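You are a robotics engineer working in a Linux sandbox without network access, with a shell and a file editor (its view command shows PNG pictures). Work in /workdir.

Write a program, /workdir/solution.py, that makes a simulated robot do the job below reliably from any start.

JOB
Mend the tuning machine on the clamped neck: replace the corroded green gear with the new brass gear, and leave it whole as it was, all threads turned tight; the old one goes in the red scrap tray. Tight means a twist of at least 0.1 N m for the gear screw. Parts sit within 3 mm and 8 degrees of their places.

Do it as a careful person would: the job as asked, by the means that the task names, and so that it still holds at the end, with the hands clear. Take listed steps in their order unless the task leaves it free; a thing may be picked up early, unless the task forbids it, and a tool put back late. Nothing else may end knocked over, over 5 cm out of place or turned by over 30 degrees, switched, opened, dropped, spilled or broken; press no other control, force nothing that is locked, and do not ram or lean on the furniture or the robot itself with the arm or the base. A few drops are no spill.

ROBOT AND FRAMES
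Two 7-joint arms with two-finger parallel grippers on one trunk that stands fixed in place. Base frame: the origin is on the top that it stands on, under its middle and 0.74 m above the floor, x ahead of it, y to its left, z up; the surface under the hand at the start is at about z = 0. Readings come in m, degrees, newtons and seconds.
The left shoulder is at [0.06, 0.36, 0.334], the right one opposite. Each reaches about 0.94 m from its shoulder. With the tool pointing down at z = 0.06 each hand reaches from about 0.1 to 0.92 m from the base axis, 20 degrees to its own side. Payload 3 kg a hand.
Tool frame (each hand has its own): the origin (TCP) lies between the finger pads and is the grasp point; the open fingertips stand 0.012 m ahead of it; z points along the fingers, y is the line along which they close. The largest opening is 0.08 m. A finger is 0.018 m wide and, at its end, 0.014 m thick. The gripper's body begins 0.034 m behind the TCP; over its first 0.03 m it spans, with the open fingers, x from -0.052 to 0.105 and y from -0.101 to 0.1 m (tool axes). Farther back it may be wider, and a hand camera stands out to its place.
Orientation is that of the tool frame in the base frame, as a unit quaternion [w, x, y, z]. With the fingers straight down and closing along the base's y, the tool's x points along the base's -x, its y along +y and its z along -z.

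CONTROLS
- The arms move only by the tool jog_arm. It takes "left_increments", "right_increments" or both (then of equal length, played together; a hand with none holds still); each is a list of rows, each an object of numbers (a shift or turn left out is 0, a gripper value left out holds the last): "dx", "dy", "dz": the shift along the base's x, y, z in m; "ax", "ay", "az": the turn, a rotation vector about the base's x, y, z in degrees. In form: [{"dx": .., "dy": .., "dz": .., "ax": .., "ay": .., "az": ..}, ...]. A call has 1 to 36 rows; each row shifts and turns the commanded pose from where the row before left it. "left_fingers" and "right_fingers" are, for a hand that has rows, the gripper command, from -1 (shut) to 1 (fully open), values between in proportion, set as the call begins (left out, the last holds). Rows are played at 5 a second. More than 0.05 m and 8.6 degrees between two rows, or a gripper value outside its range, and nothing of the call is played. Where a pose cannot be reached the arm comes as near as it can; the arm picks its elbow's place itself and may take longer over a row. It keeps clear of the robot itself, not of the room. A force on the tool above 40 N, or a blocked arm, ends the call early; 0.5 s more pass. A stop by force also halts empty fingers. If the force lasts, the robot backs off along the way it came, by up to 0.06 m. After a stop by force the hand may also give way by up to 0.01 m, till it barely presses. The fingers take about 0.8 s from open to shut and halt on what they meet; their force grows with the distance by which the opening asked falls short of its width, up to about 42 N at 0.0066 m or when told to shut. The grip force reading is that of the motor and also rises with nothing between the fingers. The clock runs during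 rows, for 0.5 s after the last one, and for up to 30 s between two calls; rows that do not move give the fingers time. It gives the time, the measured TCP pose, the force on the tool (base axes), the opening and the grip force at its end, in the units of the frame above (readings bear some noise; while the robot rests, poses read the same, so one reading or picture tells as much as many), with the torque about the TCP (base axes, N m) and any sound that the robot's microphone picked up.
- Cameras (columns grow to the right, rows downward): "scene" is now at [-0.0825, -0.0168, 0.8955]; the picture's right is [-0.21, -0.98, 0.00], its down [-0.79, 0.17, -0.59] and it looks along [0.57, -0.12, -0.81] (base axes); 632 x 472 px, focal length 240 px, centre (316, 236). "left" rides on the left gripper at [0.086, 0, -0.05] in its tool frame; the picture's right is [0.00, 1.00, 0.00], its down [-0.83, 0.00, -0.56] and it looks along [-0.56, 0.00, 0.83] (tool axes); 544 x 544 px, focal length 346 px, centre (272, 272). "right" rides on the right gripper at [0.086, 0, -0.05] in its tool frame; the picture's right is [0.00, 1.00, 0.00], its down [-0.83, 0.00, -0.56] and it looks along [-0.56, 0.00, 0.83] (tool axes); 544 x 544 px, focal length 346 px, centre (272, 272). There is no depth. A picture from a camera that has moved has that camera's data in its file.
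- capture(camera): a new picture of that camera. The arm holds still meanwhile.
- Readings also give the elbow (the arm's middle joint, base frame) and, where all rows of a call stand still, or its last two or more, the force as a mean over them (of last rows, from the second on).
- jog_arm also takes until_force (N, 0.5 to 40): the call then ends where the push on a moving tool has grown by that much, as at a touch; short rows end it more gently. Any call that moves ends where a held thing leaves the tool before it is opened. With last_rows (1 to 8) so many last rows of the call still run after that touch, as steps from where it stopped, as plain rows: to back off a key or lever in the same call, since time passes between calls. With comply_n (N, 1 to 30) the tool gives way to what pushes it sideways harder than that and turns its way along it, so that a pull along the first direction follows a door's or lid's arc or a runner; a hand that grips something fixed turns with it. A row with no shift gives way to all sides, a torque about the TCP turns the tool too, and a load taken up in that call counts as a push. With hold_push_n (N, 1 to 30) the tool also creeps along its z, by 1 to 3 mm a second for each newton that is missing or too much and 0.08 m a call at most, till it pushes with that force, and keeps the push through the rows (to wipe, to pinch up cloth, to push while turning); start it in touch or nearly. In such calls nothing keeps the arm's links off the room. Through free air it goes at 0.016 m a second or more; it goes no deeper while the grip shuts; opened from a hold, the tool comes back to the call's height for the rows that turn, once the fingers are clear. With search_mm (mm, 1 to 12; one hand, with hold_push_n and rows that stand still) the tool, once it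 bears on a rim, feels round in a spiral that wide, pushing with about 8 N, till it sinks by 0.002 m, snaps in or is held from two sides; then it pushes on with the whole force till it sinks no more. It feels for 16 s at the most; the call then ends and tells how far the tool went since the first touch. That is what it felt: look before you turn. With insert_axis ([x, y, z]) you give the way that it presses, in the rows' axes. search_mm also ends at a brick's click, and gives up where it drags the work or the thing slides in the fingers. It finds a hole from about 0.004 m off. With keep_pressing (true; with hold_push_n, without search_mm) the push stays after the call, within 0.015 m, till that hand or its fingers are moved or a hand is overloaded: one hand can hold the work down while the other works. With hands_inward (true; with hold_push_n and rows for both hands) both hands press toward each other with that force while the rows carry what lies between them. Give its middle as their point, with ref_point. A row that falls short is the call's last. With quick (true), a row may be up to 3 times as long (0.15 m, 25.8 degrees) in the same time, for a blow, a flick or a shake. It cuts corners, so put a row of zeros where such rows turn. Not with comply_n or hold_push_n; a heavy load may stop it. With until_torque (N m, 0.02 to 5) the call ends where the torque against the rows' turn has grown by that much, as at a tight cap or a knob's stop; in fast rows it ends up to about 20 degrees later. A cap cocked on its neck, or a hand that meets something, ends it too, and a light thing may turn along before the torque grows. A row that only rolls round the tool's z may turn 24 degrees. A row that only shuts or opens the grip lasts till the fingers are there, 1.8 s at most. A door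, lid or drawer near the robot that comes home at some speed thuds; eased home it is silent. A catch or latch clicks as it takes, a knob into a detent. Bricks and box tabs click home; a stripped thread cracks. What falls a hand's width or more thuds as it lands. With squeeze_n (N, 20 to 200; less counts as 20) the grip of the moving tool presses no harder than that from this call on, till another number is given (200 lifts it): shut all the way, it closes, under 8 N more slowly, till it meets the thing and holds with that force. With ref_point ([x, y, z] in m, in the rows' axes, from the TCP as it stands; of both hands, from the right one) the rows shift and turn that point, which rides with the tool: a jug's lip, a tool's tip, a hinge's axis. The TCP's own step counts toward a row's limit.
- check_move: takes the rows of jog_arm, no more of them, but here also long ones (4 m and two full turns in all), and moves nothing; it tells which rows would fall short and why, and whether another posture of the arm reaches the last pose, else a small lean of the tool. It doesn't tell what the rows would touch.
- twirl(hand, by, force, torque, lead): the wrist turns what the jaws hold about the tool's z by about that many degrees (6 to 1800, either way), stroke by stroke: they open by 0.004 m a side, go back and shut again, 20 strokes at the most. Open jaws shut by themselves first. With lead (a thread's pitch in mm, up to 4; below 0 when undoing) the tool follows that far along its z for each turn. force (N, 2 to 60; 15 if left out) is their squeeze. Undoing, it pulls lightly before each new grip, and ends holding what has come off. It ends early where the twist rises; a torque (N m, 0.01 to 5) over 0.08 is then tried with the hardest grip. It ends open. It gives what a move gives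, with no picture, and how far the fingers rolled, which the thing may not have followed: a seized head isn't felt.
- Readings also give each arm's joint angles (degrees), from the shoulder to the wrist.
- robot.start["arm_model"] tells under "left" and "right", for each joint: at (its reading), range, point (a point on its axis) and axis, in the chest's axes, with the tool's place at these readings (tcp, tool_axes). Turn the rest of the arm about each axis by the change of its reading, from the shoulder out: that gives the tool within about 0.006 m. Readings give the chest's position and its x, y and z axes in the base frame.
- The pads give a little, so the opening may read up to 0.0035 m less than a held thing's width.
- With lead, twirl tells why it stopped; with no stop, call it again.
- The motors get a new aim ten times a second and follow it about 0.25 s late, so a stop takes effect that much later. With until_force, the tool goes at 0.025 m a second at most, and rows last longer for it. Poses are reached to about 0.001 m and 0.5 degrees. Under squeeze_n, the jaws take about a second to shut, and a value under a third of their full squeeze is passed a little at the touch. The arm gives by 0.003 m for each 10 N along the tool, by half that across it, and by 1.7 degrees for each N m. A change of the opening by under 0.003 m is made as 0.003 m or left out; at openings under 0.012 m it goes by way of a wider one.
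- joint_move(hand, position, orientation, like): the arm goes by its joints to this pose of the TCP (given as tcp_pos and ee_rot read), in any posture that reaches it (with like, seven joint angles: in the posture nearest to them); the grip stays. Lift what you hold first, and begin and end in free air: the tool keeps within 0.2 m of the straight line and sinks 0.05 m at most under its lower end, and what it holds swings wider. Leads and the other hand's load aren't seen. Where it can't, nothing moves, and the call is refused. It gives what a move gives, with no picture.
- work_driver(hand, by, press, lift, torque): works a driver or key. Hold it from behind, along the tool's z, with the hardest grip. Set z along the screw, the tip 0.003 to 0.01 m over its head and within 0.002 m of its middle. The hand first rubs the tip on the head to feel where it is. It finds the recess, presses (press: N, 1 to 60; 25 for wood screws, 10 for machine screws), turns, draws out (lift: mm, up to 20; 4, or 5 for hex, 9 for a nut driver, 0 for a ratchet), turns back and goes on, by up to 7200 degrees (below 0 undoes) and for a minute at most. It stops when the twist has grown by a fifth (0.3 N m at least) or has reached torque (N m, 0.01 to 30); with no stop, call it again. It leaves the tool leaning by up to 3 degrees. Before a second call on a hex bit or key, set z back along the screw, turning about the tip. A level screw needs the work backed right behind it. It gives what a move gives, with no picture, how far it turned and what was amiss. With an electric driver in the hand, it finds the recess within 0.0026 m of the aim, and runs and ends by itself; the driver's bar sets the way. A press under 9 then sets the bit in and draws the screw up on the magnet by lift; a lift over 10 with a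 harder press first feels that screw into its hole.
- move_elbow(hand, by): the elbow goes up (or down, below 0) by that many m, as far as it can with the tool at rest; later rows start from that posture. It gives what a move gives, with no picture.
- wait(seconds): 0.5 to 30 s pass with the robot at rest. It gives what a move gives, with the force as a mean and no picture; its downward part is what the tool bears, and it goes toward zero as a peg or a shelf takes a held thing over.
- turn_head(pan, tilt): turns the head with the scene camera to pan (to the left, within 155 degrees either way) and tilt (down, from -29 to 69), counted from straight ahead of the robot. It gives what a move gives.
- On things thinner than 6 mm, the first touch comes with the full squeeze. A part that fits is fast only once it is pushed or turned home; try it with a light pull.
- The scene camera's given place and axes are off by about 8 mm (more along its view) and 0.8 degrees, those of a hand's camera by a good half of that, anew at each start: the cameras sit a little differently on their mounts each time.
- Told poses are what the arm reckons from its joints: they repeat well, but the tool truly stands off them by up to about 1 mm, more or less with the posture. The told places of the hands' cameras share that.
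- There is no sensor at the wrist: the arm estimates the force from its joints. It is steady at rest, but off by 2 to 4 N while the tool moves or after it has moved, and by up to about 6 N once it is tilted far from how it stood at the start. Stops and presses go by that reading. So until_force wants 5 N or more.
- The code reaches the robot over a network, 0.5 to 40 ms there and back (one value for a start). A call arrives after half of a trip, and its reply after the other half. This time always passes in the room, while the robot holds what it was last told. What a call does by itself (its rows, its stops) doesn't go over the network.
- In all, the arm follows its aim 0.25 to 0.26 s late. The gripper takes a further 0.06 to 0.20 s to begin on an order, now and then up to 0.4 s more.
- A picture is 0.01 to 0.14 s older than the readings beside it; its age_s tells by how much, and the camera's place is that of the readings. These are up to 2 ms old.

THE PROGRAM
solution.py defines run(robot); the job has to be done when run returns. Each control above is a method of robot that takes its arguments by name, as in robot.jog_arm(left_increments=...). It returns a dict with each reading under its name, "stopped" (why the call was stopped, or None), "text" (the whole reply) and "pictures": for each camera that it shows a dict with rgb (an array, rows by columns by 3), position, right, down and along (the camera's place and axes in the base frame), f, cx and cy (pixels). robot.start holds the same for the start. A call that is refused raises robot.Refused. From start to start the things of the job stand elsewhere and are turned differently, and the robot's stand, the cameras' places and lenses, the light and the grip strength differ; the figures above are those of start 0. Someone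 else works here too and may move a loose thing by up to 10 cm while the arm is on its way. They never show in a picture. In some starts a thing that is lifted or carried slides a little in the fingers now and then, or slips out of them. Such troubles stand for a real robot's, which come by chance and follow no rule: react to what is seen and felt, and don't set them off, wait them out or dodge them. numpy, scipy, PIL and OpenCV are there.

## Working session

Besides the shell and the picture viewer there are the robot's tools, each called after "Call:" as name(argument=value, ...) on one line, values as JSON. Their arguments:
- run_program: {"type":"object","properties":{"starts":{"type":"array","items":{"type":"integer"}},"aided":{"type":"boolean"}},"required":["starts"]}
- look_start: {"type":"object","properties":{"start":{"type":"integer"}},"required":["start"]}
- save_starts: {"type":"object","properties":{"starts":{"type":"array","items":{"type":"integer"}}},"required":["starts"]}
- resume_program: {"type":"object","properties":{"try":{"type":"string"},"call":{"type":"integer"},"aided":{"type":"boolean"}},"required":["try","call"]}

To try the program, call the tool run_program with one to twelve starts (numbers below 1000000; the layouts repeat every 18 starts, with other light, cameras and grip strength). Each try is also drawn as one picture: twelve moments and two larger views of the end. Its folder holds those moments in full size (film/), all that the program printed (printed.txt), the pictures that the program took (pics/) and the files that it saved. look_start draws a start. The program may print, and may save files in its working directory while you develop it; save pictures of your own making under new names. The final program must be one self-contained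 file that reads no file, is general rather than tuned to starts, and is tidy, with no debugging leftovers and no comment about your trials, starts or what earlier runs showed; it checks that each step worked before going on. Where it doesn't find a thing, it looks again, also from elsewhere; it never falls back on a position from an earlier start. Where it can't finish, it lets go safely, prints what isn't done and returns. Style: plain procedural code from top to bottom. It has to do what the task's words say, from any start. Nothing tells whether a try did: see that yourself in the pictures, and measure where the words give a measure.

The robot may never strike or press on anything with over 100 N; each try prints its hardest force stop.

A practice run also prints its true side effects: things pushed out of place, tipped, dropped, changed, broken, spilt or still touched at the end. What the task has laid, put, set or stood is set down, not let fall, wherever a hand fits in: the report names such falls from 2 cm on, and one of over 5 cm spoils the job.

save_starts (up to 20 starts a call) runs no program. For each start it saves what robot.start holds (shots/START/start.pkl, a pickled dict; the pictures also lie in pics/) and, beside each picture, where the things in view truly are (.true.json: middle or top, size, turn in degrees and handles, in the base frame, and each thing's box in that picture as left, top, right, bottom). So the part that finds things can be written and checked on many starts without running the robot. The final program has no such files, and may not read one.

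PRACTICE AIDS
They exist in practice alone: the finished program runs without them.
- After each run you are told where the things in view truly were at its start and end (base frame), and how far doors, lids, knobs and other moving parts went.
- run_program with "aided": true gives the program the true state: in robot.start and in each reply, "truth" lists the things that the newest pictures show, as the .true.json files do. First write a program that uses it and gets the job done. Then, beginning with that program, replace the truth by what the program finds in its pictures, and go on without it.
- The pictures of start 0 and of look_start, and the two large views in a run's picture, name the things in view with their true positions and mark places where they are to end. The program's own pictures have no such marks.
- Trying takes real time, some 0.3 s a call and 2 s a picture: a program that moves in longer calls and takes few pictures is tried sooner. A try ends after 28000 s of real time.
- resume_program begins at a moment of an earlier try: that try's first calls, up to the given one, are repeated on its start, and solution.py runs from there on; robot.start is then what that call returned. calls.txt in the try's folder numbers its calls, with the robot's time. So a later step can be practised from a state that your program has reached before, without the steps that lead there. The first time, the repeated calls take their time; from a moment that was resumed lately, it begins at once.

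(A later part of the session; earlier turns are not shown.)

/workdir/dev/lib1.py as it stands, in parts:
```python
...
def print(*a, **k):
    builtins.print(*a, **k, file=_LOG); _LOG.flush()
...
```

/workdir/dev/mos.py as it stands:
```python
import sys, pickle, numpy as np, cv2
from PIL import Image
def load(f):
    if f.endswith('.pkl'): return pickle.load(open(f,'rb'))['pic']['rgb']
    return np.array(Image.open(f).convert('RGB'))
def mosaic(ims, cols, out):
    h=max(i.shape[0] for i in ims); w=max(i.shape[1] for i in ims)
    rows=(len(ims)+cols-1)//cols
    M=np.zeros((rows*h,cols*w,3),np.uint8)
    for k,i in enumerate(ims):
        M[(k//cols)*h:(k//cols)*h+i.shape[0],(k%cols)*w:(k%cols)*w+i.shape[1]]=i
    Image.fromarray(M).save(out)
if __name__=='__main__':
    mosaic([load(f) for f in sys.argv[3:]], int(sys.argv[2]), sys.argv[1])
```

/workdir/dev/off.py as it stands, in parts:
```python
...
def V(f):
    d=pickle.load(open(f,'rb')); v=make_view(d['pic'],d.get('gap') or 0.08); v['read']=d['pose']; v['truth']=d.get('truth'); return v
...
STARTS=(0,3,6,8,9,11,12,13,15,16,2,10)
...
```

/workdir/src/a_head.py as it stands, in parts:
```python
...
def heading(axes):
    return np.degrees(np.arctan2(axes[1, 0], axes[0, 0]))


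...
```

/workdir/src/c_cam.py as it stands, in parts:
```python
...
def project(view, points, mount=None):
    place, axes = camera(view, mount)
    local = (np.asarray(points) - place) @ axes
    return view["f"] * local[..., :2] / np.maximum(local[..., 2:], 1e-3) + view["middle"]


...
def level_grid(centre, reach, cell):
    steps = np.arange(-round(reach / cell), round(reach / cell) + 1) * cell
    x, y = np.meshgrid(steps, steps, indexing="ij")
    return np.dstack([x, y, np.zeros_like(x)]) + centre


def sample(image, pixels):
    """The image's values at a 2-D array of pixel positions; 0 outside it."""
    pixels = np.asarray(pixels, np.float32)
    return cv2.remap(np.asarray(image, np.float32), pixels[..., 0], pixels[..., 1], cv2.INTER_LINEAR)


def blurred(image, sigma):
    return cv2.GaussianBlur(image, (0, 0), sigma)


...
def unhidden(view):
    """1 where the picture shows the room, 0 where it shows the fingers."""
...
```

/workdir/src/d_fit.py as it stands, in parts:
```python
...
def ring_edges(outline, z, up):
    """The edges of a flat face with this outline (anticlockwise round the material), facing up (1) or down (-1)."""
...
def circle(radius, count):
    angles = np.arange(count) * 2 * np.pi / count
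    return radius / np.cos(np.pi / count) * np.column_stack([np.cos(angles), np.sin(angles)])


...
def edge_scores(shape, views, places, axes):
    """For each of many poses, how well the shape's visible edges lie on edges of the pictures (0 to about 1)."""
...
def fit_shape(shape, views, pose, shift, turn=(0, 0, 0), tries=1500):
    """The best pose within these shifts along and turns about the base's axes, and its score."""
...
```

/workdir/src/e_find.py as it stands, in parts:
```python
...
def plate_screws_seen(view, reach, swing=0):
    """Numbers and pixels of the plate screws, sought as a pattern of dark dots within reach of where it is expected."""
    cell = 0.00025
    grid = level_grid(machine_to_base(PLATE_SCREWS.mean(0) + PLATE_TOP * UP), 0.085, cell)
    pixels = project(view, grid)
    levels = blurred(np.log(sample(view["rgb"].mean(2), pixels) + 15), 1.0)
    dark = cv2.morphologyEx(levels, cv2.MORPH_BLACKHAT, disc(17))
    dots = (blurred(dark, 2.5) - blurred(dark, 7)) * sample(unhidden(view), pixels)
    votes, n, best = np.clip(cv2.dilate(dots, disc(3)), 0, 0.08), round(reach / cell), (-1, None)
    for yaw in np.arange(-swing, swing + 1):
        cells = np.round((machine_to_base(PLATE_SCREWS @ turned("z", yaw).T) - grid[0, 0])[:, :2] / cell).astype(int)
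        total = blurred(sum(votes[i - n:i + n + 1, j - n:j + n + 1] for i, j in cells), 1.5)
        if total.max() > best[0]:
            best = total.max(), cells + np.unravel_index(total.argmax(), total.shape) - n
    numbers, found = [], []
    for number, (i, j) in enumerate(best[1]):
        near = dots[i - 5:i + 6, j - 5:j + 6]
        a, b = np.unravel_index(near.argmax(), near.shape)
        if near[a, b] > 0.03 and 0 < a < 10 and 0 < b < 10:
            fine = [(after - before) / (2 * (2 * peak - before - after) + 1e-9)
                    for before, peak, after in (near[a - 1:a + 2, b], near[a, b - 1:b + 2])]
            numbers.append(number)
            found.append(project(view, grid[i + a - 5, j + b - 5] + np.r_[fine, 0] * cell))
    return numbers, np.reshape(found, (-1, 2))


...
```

View /tmp/m1.png

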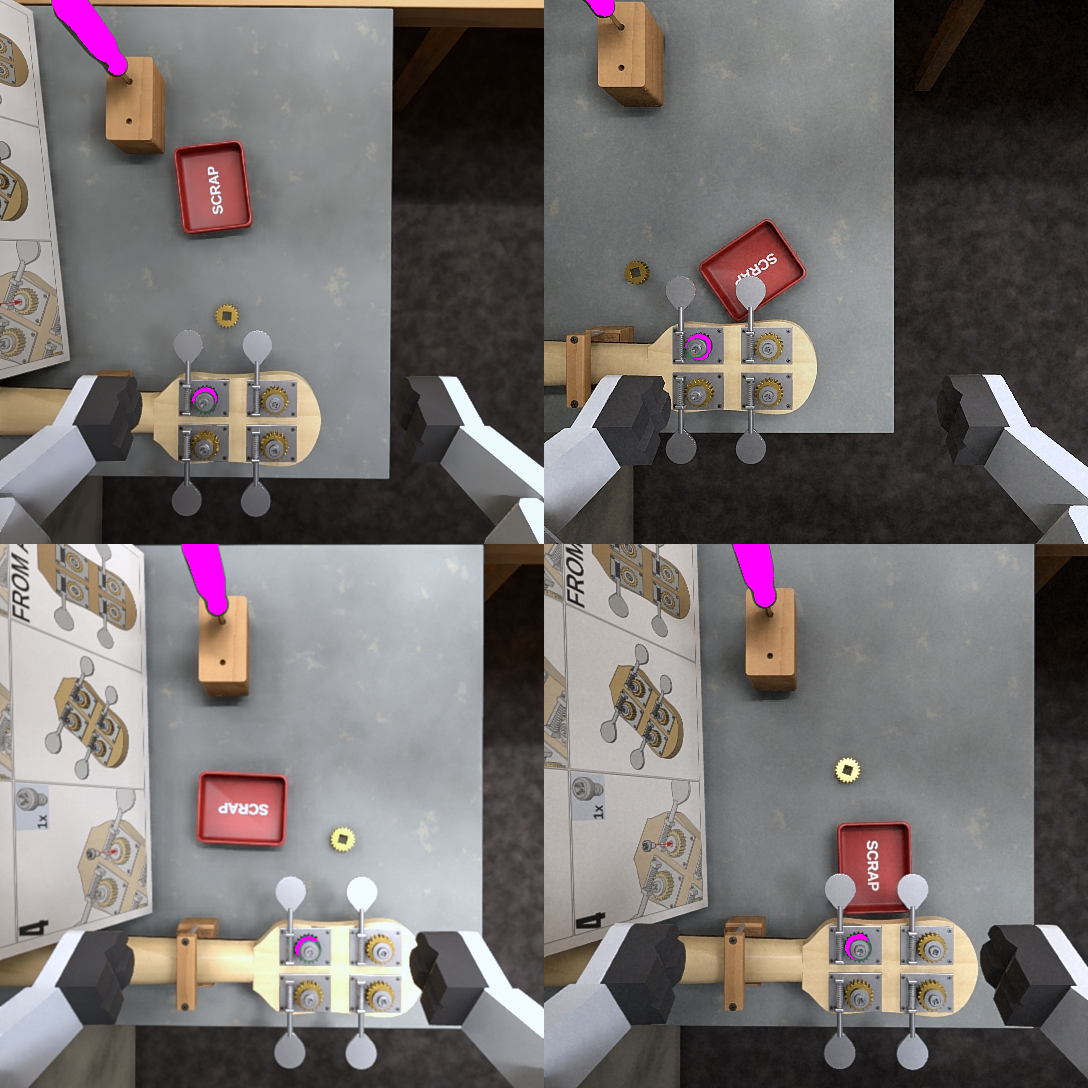

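```bash
cd /workdir; sed -i 's/return (over(green, red) > 0.13) \& (over(green, blue) > 0.03)/return (over(green, red) > 0.08) \& (over(green, blue) > 0.015)/' src/c_cam.py; python /tmp/t1.py
```

```text
Traceback (most recent call last):
  File "/tmp/t1.py", line 11, in <module>
    ok=calibrate(vs); top=STATE['origin']+PLATE_TOP*UP
  File "/workdir/src/e_find.py", line 74, in calibrate
    seen = [plate_screws_seen(view, reach, swing) for view in views]
            ~~~~~~~~~~~~~~~~~^^^^^^^^^^^^^^^^^^^^
  File "/workdir/src/e_find.py", line 34, in plate_screws_seen
    total = blurred(sum(votes[i - n:i + n + 1, j - n:j + n + 1] for i, j in cells), 1.5)
                    ~~~^^^^^^^^^^^^^^^^^^^^^^^^^^^^^^^^^^^^^^^^^^^^^^^^^^^^^^^^^^^
ValueError: operands could not be broadcast together with shapes (49,49) (49,0) 
```

View /tmp/m1.png

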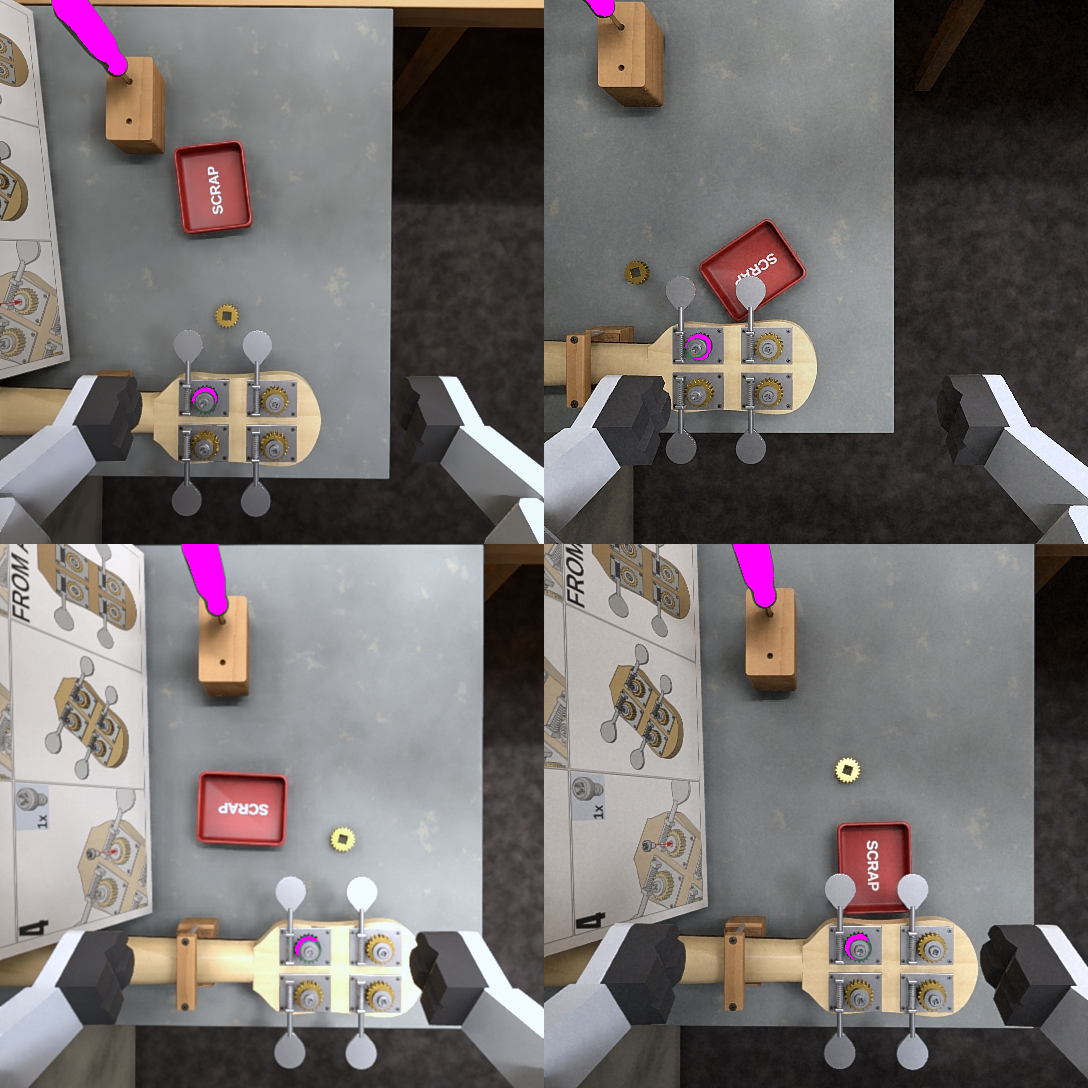

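```bash
cd /workdir; sed -i 's/PLATE_TOP \* UP), 0.085, cell)/PLATE_TOP * UP), 0.08 + 0.0016 * swing, cell)/' src/e_find.py; rm /tmp/m1.png; python /tmp/t1.py
```

```text
0 [147. 139. 125.] 1 True [ 1.1  0.2 -6.2] [ 0.7 -0.4 -2. ] yaw -0.61 washer [-0.12 -0.17  8.46] 0.68 head [-0.21  0.13 13.21] 0.57 3.1s
3 [113. 111. 105.] 1 True [-1.6 -3.2 -1.7] [-0.4  0.1 -0.6] yaw -0.24 washer [-0.12 -0.13  8.19] 0.68 head [-0.27  0.18 12.61] 0.55 2.7s
6 [129. 129. 121.] 1 True [ 3.3  2.3 -1.2] [-0.7 -0.2 -1.5] yaw 0.27 washer [ 0.07 -0.27  8.38] 0.69 head [-0.15 -0.08 12.76] 0.60 3.0s
8 [151. 145. 124.] 1 True [-2.2 -1.9 -1.7] [-0.2 -0.8 -1.6] yaw -0.04 washer [-0.1   0.04  8.28] 0.70 head [-0.3   0.25 13.35] 0.53 2.8s
9 [123. 120. 118.] 1 True [-3.6  0.7  2.1] [-1.2  1.5 -0.4] yaw -0.47 washer [-0.07 -0.23  8.23] 0.68 head [-0.03  0.09 12.81] 0.55 2.8s
11 [144. 138. 122.] 1 True [ 1.3  1.2 -3.5] [-0.  -0.8 -0.6] yaw -0.30 washer [-0.14  0.06  8.15] 0.67 head [-0.5   0.22 12.47] 0.53 3.0s
12 [148. 140. 126.] 1 True [4.1 0.7 9.2] [ 0.2  0.5 -0.6] yaw 0.07 washer [-0.11 -0.17  8.32] 0.69 head [-0.39  0.38 12.33] 0.52 3.0s
13 [164. 158. 148.] 1 True [-0.4 -0.1  2.5] [ 0.5 -0.1 -1.1] yaw 0.58 washer [-0.16 -0.04  8.19] 0.68 head [-0.19  0.1  12.95] 0.54 2.9s
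15 [142. 133. 117.] 1 True [-0.2 -0.2 -3.4] [ 0.1 -1.5 -1.3] yaw 0.02 washer [-0.1  -0.2   8.44] 0.69 head [-0.52 -0.03 13.14] 0.59 2.8s
16 [142. 131. 109.] 1 True [-2.1 -2.4 14.1] [-0.2 -0.2 -0.3] yaw 0.26 washer [-0.23 -0.01  8.4 ] 0.66 head [-0.05  0.28 12.56] 0.49 2.9s
2 [159. 145. 130.] 1 True [7.  0.4 2.5] [ 0.1 -0.2 -0.6] yaw -0.30 washer [-0.13  0.05  8.42] 0.68 head [-0.22 -0.06 12.83] 0.54 2.9s
10 [121. 121. 121.] 1 True [-4.1  3.7  9. ] [ 0.3  0.6 -0.7] yaw -0.26 washer [-0.15 -0.14  8.23] 0.70 head [-0.11 -0.15 13.63] 0.55 3.1s
```

View /tmp/m1.png

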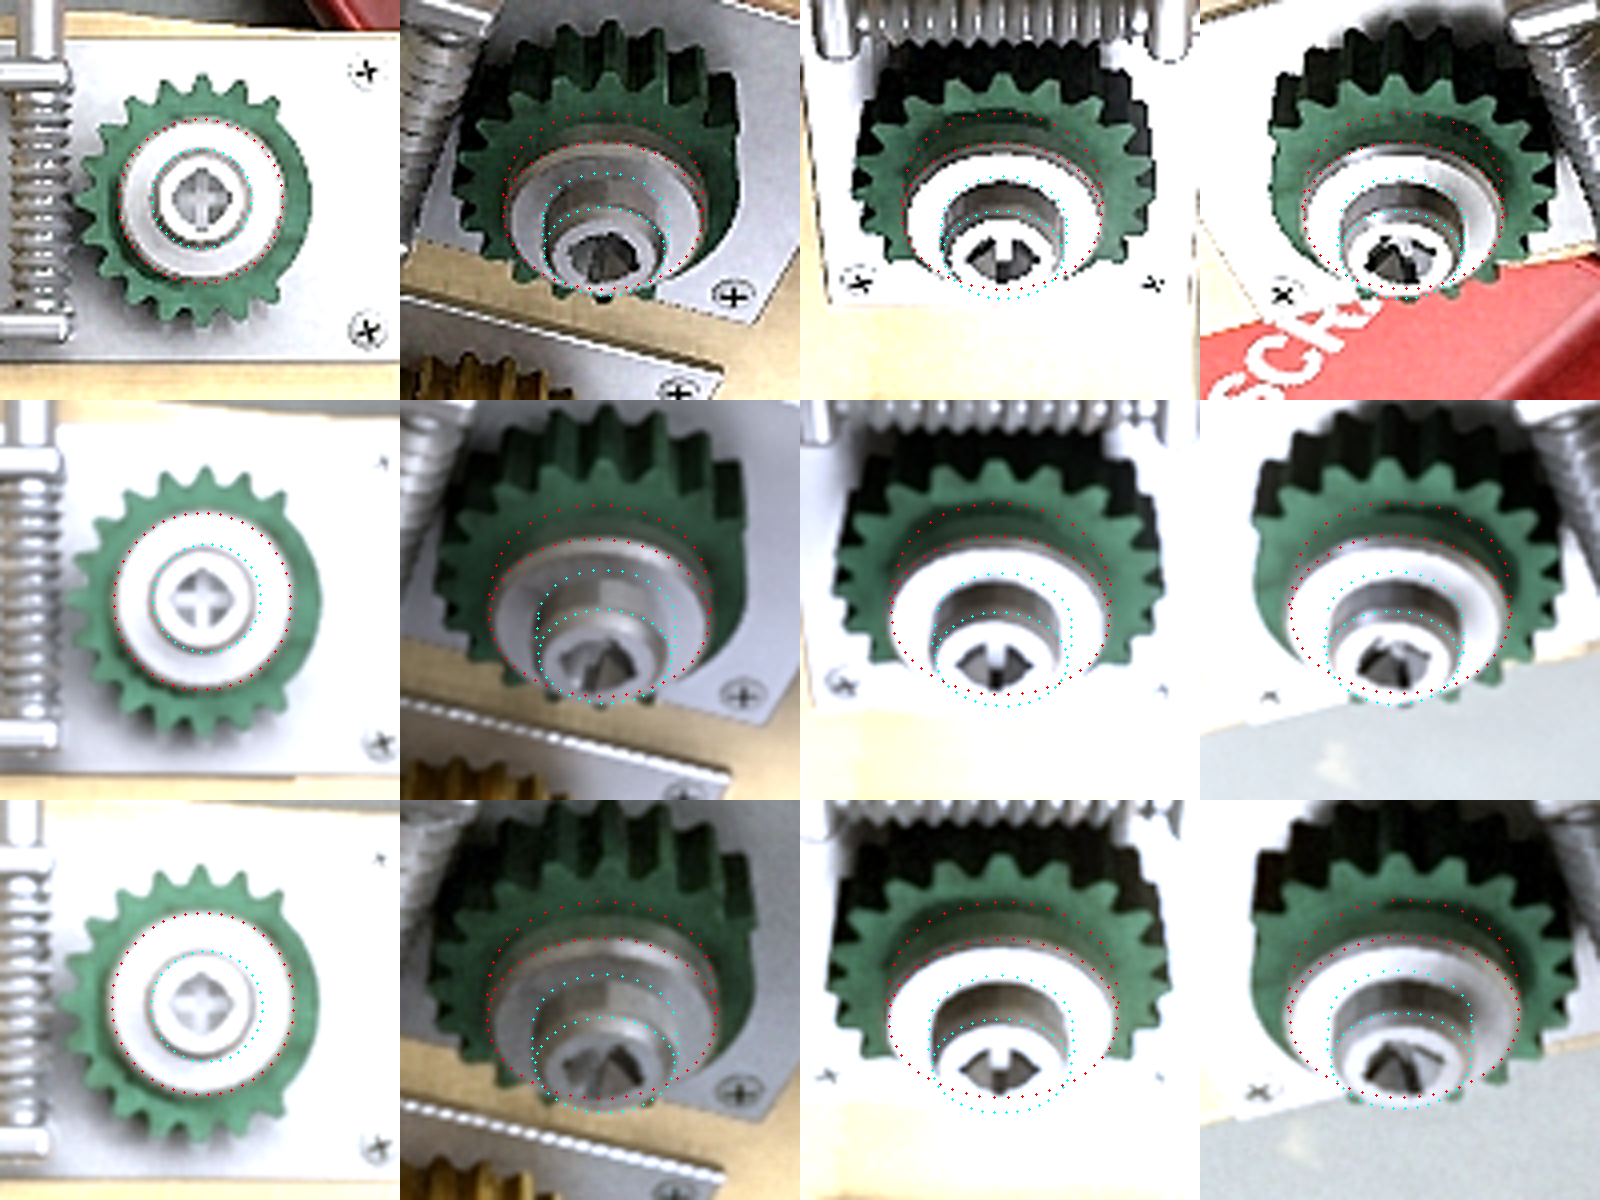

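```bash
cd /workdir; cat > /tmp/t2.py <<'E'
exec(open('/workdir/dev/off.py').read())
cal=pickle.load(open('dev/cal.pkl','rb'))
R=np.arange(0.003,0.0105,0.0001); Z=np.arange(0.004,0.019,0.0001); acc=np.zeros((len(Z),len(R)))
for s in STARTS:
    STATE.update(cal[s])
    vs=[V(f'/workdir/runs/017_start{s}/c{k}.pkl') for k in (0,2,3,4,5,6,7,9)]
    top=STATE['origin']+PLATE_TOP*UP
    gs=GEAR[:80]
    (g,ga),sg=fit_shape(gs,vs,(top+0.004*UP,np.eye(3)),(0.002,0.002,0.003),(0,0,9))
    print(s,np.round((g-top)*1e3,2),round(heading(ga),1),round(sg,2), np.round([np.mean([v['tcp']-v['read'][0] for v in vs[1:7]],0)*1e3, np.std([v['tcp']-v['read'][0] for v in vs[1:7]],0)*1e3],2).tolist())
    for j,r in enumerate(R):
        sh=ring_edges(circle(r,48),0,1)
        acc[:,j]+=edge_scores(sh,vs,np.r_[g[:2],top[2]]+Z[:,None]*UP,np.repeat(np.eye(3)[None],len(Z),0))
acc/=12
im=cv2.applyColorMap(np.clip(acc[::-1]*350,0,255).astype(np.uint8),cv2.COLORMAP_JET); cv2.imwrite('/tmp/m1.png',cv2.resize(im,None,fx=5,fy=5))
mx=(acc==cv2.dilate(acc,np.ones((7,7))))&(acc>0.3)
for i,j in np.argwhere(mx): print('z %.1f r %.1f %.2f'%(Z[i]*1e3,R[j]*1e3,acc[i,j]))
E
python /tmp/t2.py
```

```text
0 [-0.09  0.12  3.08] -0.7 0.43 [[0.51, -0.34, -0.72], [0.27, 0.19, 0.15]]
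3 [-0.11  0.14  2.95] -0.0 0.45 [[-0.58, -0.1, -0.74], [0.27, 0.16, 0.17]]
6 [-0.05  0.14  3.32] 0.5 0.52 [[-0.61, -0.46, -1.08], [0.16, 0.17, 0.21]]
8 [-0.19  0.14  3.18] 0.0 0.44 [[-0.22, 0.32, -0.69], [0.14, 0.3, 0.14]]
9 [-0.15 -0.    3.05] -0.5 0.45 [[-1.04, 0.12, -1.1], [0.34, 0.14, 0.13]]
11 [-0.23  0.13  2.8 ] -0.5 0.38 [[-0.03, -0.84, -1.08], [0.21, 0.22, 0.11]]
12 [-0.1   0.1   3.23] 0.1 0.44 [[-0.14, 0.57, -1.05], [0.16, 0.12, 0.16]]
13 [-0.06  0.09  3.16] 0.6 0.44 [[0.55, -0.07, -0.65], [0.25, 0.22, 0.1]]
15 [-0.06  0.16  3.14] 0.1 0.46 [[-0.23, -0.91, -1.06], [0.29, 0.12, 0.07]]
16 [-0.17  0.09  3.23] 0.4 0.45 [[-0.8, -0.19, -0.99], [0.13, 0.11, 0.25]]
2 [0.03 0.22 3.11] -0.3 0.43 [[0.82, -0.02, -1.14], [0.24, 0.22, 0.09]]
10 [-0.06  0.09  3.13] -0.2 0.49 [[0.16, 0.57, -0.86], [0.17, 0.06, 0.14]]
z 6.8 r 6.1 0.32
z 10.2 r 8.8 0.76
z 11.9 r 5.7 0.55
z 14.3 r 3.8 0.61
z 14.4 r 5.4 0.50
z 15.1 r 3.1 0.65
```

```bash
cd /workdir; cat dev/e11.py | head -70; echo ------; cat dev/e12.py | head -60
```

```text
def C(n): return np.array(truth(n)['centre'])
def state(robot,tag):
    note(robot.wait(seconds=1)); snap(robot)
    w,s=truth('thick gear washer'),truth('gear screw')
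    if not w or not s: snap(robot,h='scene'); print(tag,'not seen',w,s); return False
    print(tag,'washer',np.round((np.array(w['centre'])-S['G'])*1e3).astype(int),w['tilt'],'screw',np.round((np.array(s['centre'])-S['G'])*1e3).astype(int),s['tilt'])
    return w['tilt']<6 and s['tilt']<12 and np.linalg.norm(np.array(w['centre'][:2])-s['centre'][:2])<0.003
def take(robot):
    w=C('thick gear washer'); y=90 if w[2]>0.05 else 0
    move(robot,[w[0],w[1],0.11],y,gap=0.028,quiet=True); move(robot,w+[0,0,0.011],y,quiet=True,step=0.02); fine(robot,w+[0,0,0.011],y,tries=2); grip(robot,0)
    move(robot,[w[0],w[1],0.095],y,step=0.02,quiet=True)
def run(robot):
    note(robot.start); N=('gear screw',)
    park_left(robot); snap(robot,h='scene')
    G=C('corroded green gear'); G[2]=0; S['G']=G; T=C('red scrap tray'); B=C('new brass gear')
    rng=np.random.default_rng(int(abs(robot.start['pictures']['right']['rgb'].astype(float).sum()))%1000)
    p=pose()[0]; move(robot,[p[0],p[1]+0.1,0.35],0); move(robot,G+[0,0,0.3],0); move(robot,G+[0,0,0.12],90,gap=0.02); snap(robot)
    P=G+[0,0,0.0872]
    move(robot,P,90); fine(robot,P,90); snap(robot)
    r=note(robot.twirl(hand='right',by=360,force=60,lead=1,torque=1.0)); short(r,*N)
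    r=note(robot.twirl(hand='right',by=360,force=60,lead=1,torque=0.15)); short(r,*N)
    for k in range(5):
        r=note(robot.twirl(hand='right',by=-1800,force=25,lead=-1)); short(r,*N); print(angles())
        if r['stopped']: break
    move(robot,[G[0],G[1],0.0905],step=0.002); grip(robot,0.026); move(robot,G+[0,0,0.11]); move(robot,G+[0,0,0.11],90)
    if not state(robot,'loose'): return
    spots=[G+[dx,dy,0] for dx in np.arange(-0.21,-0.149,0.01) for dy in np.arange(-0.02,0.11,0.01)]
    spot=max(spots,key=lambda s:min(np.linalg.norm(s[:2]-T[:2])-0.05,np.linalg.norm(s[:2]-B[:2])))
    print('spot',spot-G)
    for k in range(12):
        try:
            take(robot)
            if k<4:
                h=rng.choice([0.089,0.092,0.096]); off=np.r_[rng.normal(0,0.001,2),0]
                move(robot,G+off+[0,0,0.098],90,quiet=True); move(robot,G+off+[0,0,h],90,quiet=True); grip(robot,0.028); tag=f'post h{h} off{np.round(off*1e3,1)}'
                move(robot,G+[0,0,0.12],90,quiet=True)
            else:
                h=rng.choice([0.03,0.05,0.07,0.095]); v=rng.choice([0.0,0.01,0.02,0.04])
                move(robot,spot+[0,0,0.1],0,quiet=True); move(robot,spot+[0,-v*0.5,h],0,quiet=True)
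                shift(robot,[0,2*v,0],2,right_fingers=-0.3); tag=f'table h{h} v{v*5}'
                move(robot,spot+[0,0,0.11],0,quiet=True)
        except RuntimeError as e:
            tag='SLIP at %s'%np.round((pose()[0]-G)*1e3); p=pose()[0]; move(robot,[p[0],p[1],0.12],gap=0.03,quiet=True)
        if not state(robot,tag): snap(robot,'end'); break
------
def C(n): return np.array(truth(n)['centre'])
def run(robot):
    note(robot.start); park_left(robot); snap(robot,h='scene')
    G=np.array([0.6287,-0.1055,0]); D=np.array([0.294,-0.196,0]); out=[]
    p=pose()[0]; move(robot,[p[0],p[1]+0.1,0.35],0); move(robot,D+[0,0,0.22],0,gap=0.06)
    for k in range(3):
        move(robot,D+[0,0,0.14],0,gap=0.06); fine(robot,D+[0,0,0.138],0); grip(robot,0,n=6)
        try:
            move(robot,D+[0,0,0.24],0,step=0.025); break
        except RuntimeError: grip(robot,0.06); move(robot,D+[0,0,0.22],0)
    move(robot,G+[0,0,0.24],0); move(robot,G+[0,0,0.218],90); snap(robot,'t0'); tell('screw')
    print('rest',[note(robot.wait(seconds=0.5))['right_wrist_torque'][2] for k in range(8)])
    def sweep(tag,d,n,**kw):
        for k in range(n):
            r=note(robot.jog_arm(right_increments=[row((0,0,0),(0,0,d))],**kw)); t=truth('gear screw'); v=truth('green cross screwdriver')
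            out.append((tag,d,angles()[0],t and t['yaw'],v and v['yaw'],r['right_wrist_torque'][2],r['right_force'][2],r['right_tcp_pos'][2]))
    sweep('air',-3,20); sweep('air',3,20)
    e=C('green cross screwdriver')-pose()[0]; e[2]=0
    fine(robot,G+[0,0,0.218]-e,90)
    move(robot,G+[0,0,0.203]-e,90,step=0.002,until_force=8); tell('screw'); snap(robot,'t1')
    for rep in range(3):
        sweep('in',-3,22); sweep('in',3,22)
    pickle.dump(out,open('sweep.pkl','wb')); print(S['r']['right_grasp_force'])
```

```bash
cd /workdir; cat dev/e9.py | head -50; echo -----; cat dev/e10.py | head -40; ls runs/009_start10 runs/014_start2 | head -40; grep -l "left the tool" runs/*/log.txt runs/*/printed.txt 2>/dev/null
```

```text
def run(robot):
    note(robot.start); N=('gear screw',)
    G=np.array([0.6287,-0.1055,0]); D=np.array([0.294,-0.196,0])
    move(robot,G+[0,0,0.22],0,gap=0.06); move(robot,D+[0,0,0.22],0)
    for k in range(3):
        move(robot,D+[0,0,0.14],0,gap=0.06); fine(robot,D+[0,0,0.138],0)
        grip(robot,0,n=6)
        try:
            move(robot,D+[0,0,0.24],0,step=0.025); break
        except RuntimeError: 
            snap(robot); tell('driver'); grip(robot,0.06); move(robot,D+[0,0,0.22],0)
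    move(robot,G+[0,0,0.24],0); move(robot,G+[0,0,0.218],0); snap(robot,'t0'); tell('screw')
    for tq in (0.12,0.16,0.2,0.3,0.45,0.6,0.9):
        r=note(robot.work_driver(hand='right',by=360,press=10 if tq<0.4 else 25,lift=4,torque=tq)); print(tq); short(r,'screw'); print(angles())
        move(robot,G+[0,0,0.218],quiet=True); snap(robot); tell('screw')
-----
def roll(robot, deg, n=1, **kw):
    y0=angles()[0]
    r = note(robot.jog_arm(right_increments=[row((0,0,0),(0,0,deg/n))]*n, **kw))
    t = truth('gear screw')
    print('roll', deg, kw, 'went %.1f'%(angles()[0]-y0), 'yaw %.1f'%angles()[0], 'Tz', r['right_wrist_torque'][2], 'screw', t and t['yaw'], 'gap', r['right_finger_gap'], r['right_grasp_force'], r['right_force'], r['stopped'] and r['stopped'][:70])
    return r
def run(robot):
    note(robot.start); N=('gear screw',)
    park_left(robot); snap(robot,h='scene')
    G=np.array(truth('corroded green gear')['centre']); G[2]=0
    p=pose()[0]; move(robot,[p[0],p[1]+0.1,0.35],0); move(robot,G+[0,0,0.3],0); move(robot,G+[0,0,0.12],90,gap=0.02); snap(robot)
    P=G+[0,0,0.0872]
    move(robot,P,90); fine(robot,P,90); snap(robot)
    for T in (0.02,0.04,0.06,0.08,0.1):
        roll(robot,-30,10,until_torque=T); move(robot,P,90,quiet=True)
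    for f in (5,8,11,14,17,20,25,40):
        r=note(robot.twirl(hand='right',by=-30,force=f,lead=-1)); print('force',f); short(r,*N)
        move(robot,P,90,quiet=True,gap=0.02); fine(robot,P,90); snap(robot)
        if abs(abs(truth('gear screw')['yaw'])-180)>8: break
    for T in (0.04,0.06,0.08,0.1,0.12,0.14,0.16,0.18,0.2,0.25):
        grip(robot,0,n=5); roll(robot,-45,15,until_torque=T); grip(robot,0.02); move(robot,P,90,quiet=True); fine(robot,P,90)
    for k in range(2):
        grip(robot,0,n=5); roll(robot,-45,15); grip(robot,0.02); move(robot,P,90,quiet=True); fine(robot,P,90)
    for T in (0.06,0.08,0.1,0.12,0.14,0.16,0.18):
        grip(robot,0,n=5); roll(robot,-45,15,until_torque=T); grip(robot,0.02); move(robot,P,90,quiet=True); fine(robot,P,90)
    move(robot,G+[0,0,0.15],90)
runs/009_start10:
calls.txt
film
film.png
pics
printed.txt
solution.py

runs/014_start2:
calls.txt
film
film.png
log.txt
pics
printed.txt
solution.py
runs/012_start1/log.txt
runs/015_start1/log.txt
runs/015_start14/log.txt
runs/015_start3/log.txt
runs/015_start5/log.txt
runs/016_start20/log.txt
runs/004_start1/printed.txt
runs/009_start19/printed.txt
runs/009_start20/printed.txt
runs/009_start22/printed.txt
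runs/009_start4/printed.txt
runs/009_start5/printed.txt
runs/012_start1/printed.txt
```

```bash
cd /workdir; cat > /tmp/t3.py <<'E'
exec(open('/workdir/dev/off.py').read())
cal=pickle.load(open('dev/cal.pkl','rb'))
ims=[]
for s in (0,3,9,13,6,10):
    STATE.update(cal[s]); t0=time.time()
    vs=[V(f'/workdir/runs/017_start{s}/s{k}.pkl') for k in (0,1,2)]
    grid=level_grid(STATE['origin']+[-0.15,-0.05,0],0.3,0.002)
    det=[]
    for v in vs:
        l=np.log(v['rgb'].mean(2)+20); det.append(np.dstack([blurred(l,1.2)-blurred(l,4),unhidden(v)]))
    best=np.zeros(grid.shape[:2]); H=best.copy()
    for z in np.arange(0,0.29,0.003):
        P=np.array([sample(d,project(v,grid+z*UP)) for d,v in zip(det,vs)])
        n=(P[...,1]>0.99); p=P[...,0]*n; c=n.sum(0)
        sq=(p*p).sum(0); agree=(p.sum(0)**2-sq)/np.maximum(c-1,1)
        sc=blurred(agree.astype(np.float32),3)/(blurred(sq,3)+c*0.0001+1e-9)*(c>=3)
        H[sc>best]=z; best=np.maximum(best,sc)
    im=cv2.applyColorMap((H/0.29*255).astype(np.uint8),cv2.COLORMAP_JET)[...,::-1].copy(); im[best<0.75]=0
    ims+= [np.clip(sample(vs[0]['rgb'],project(vs[0],grid)),0,255).astype(np.uint8),im]; print(time.time()-t0)
mosaic(ims,4,'/tmp/m1.png')
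E
python /tmp/t3.py
```

```text
1.705047845840454
1.3203632831573486
1.3494038581848145
1.5161011219024658
1.3568813800811768
1.3989379405975342
```

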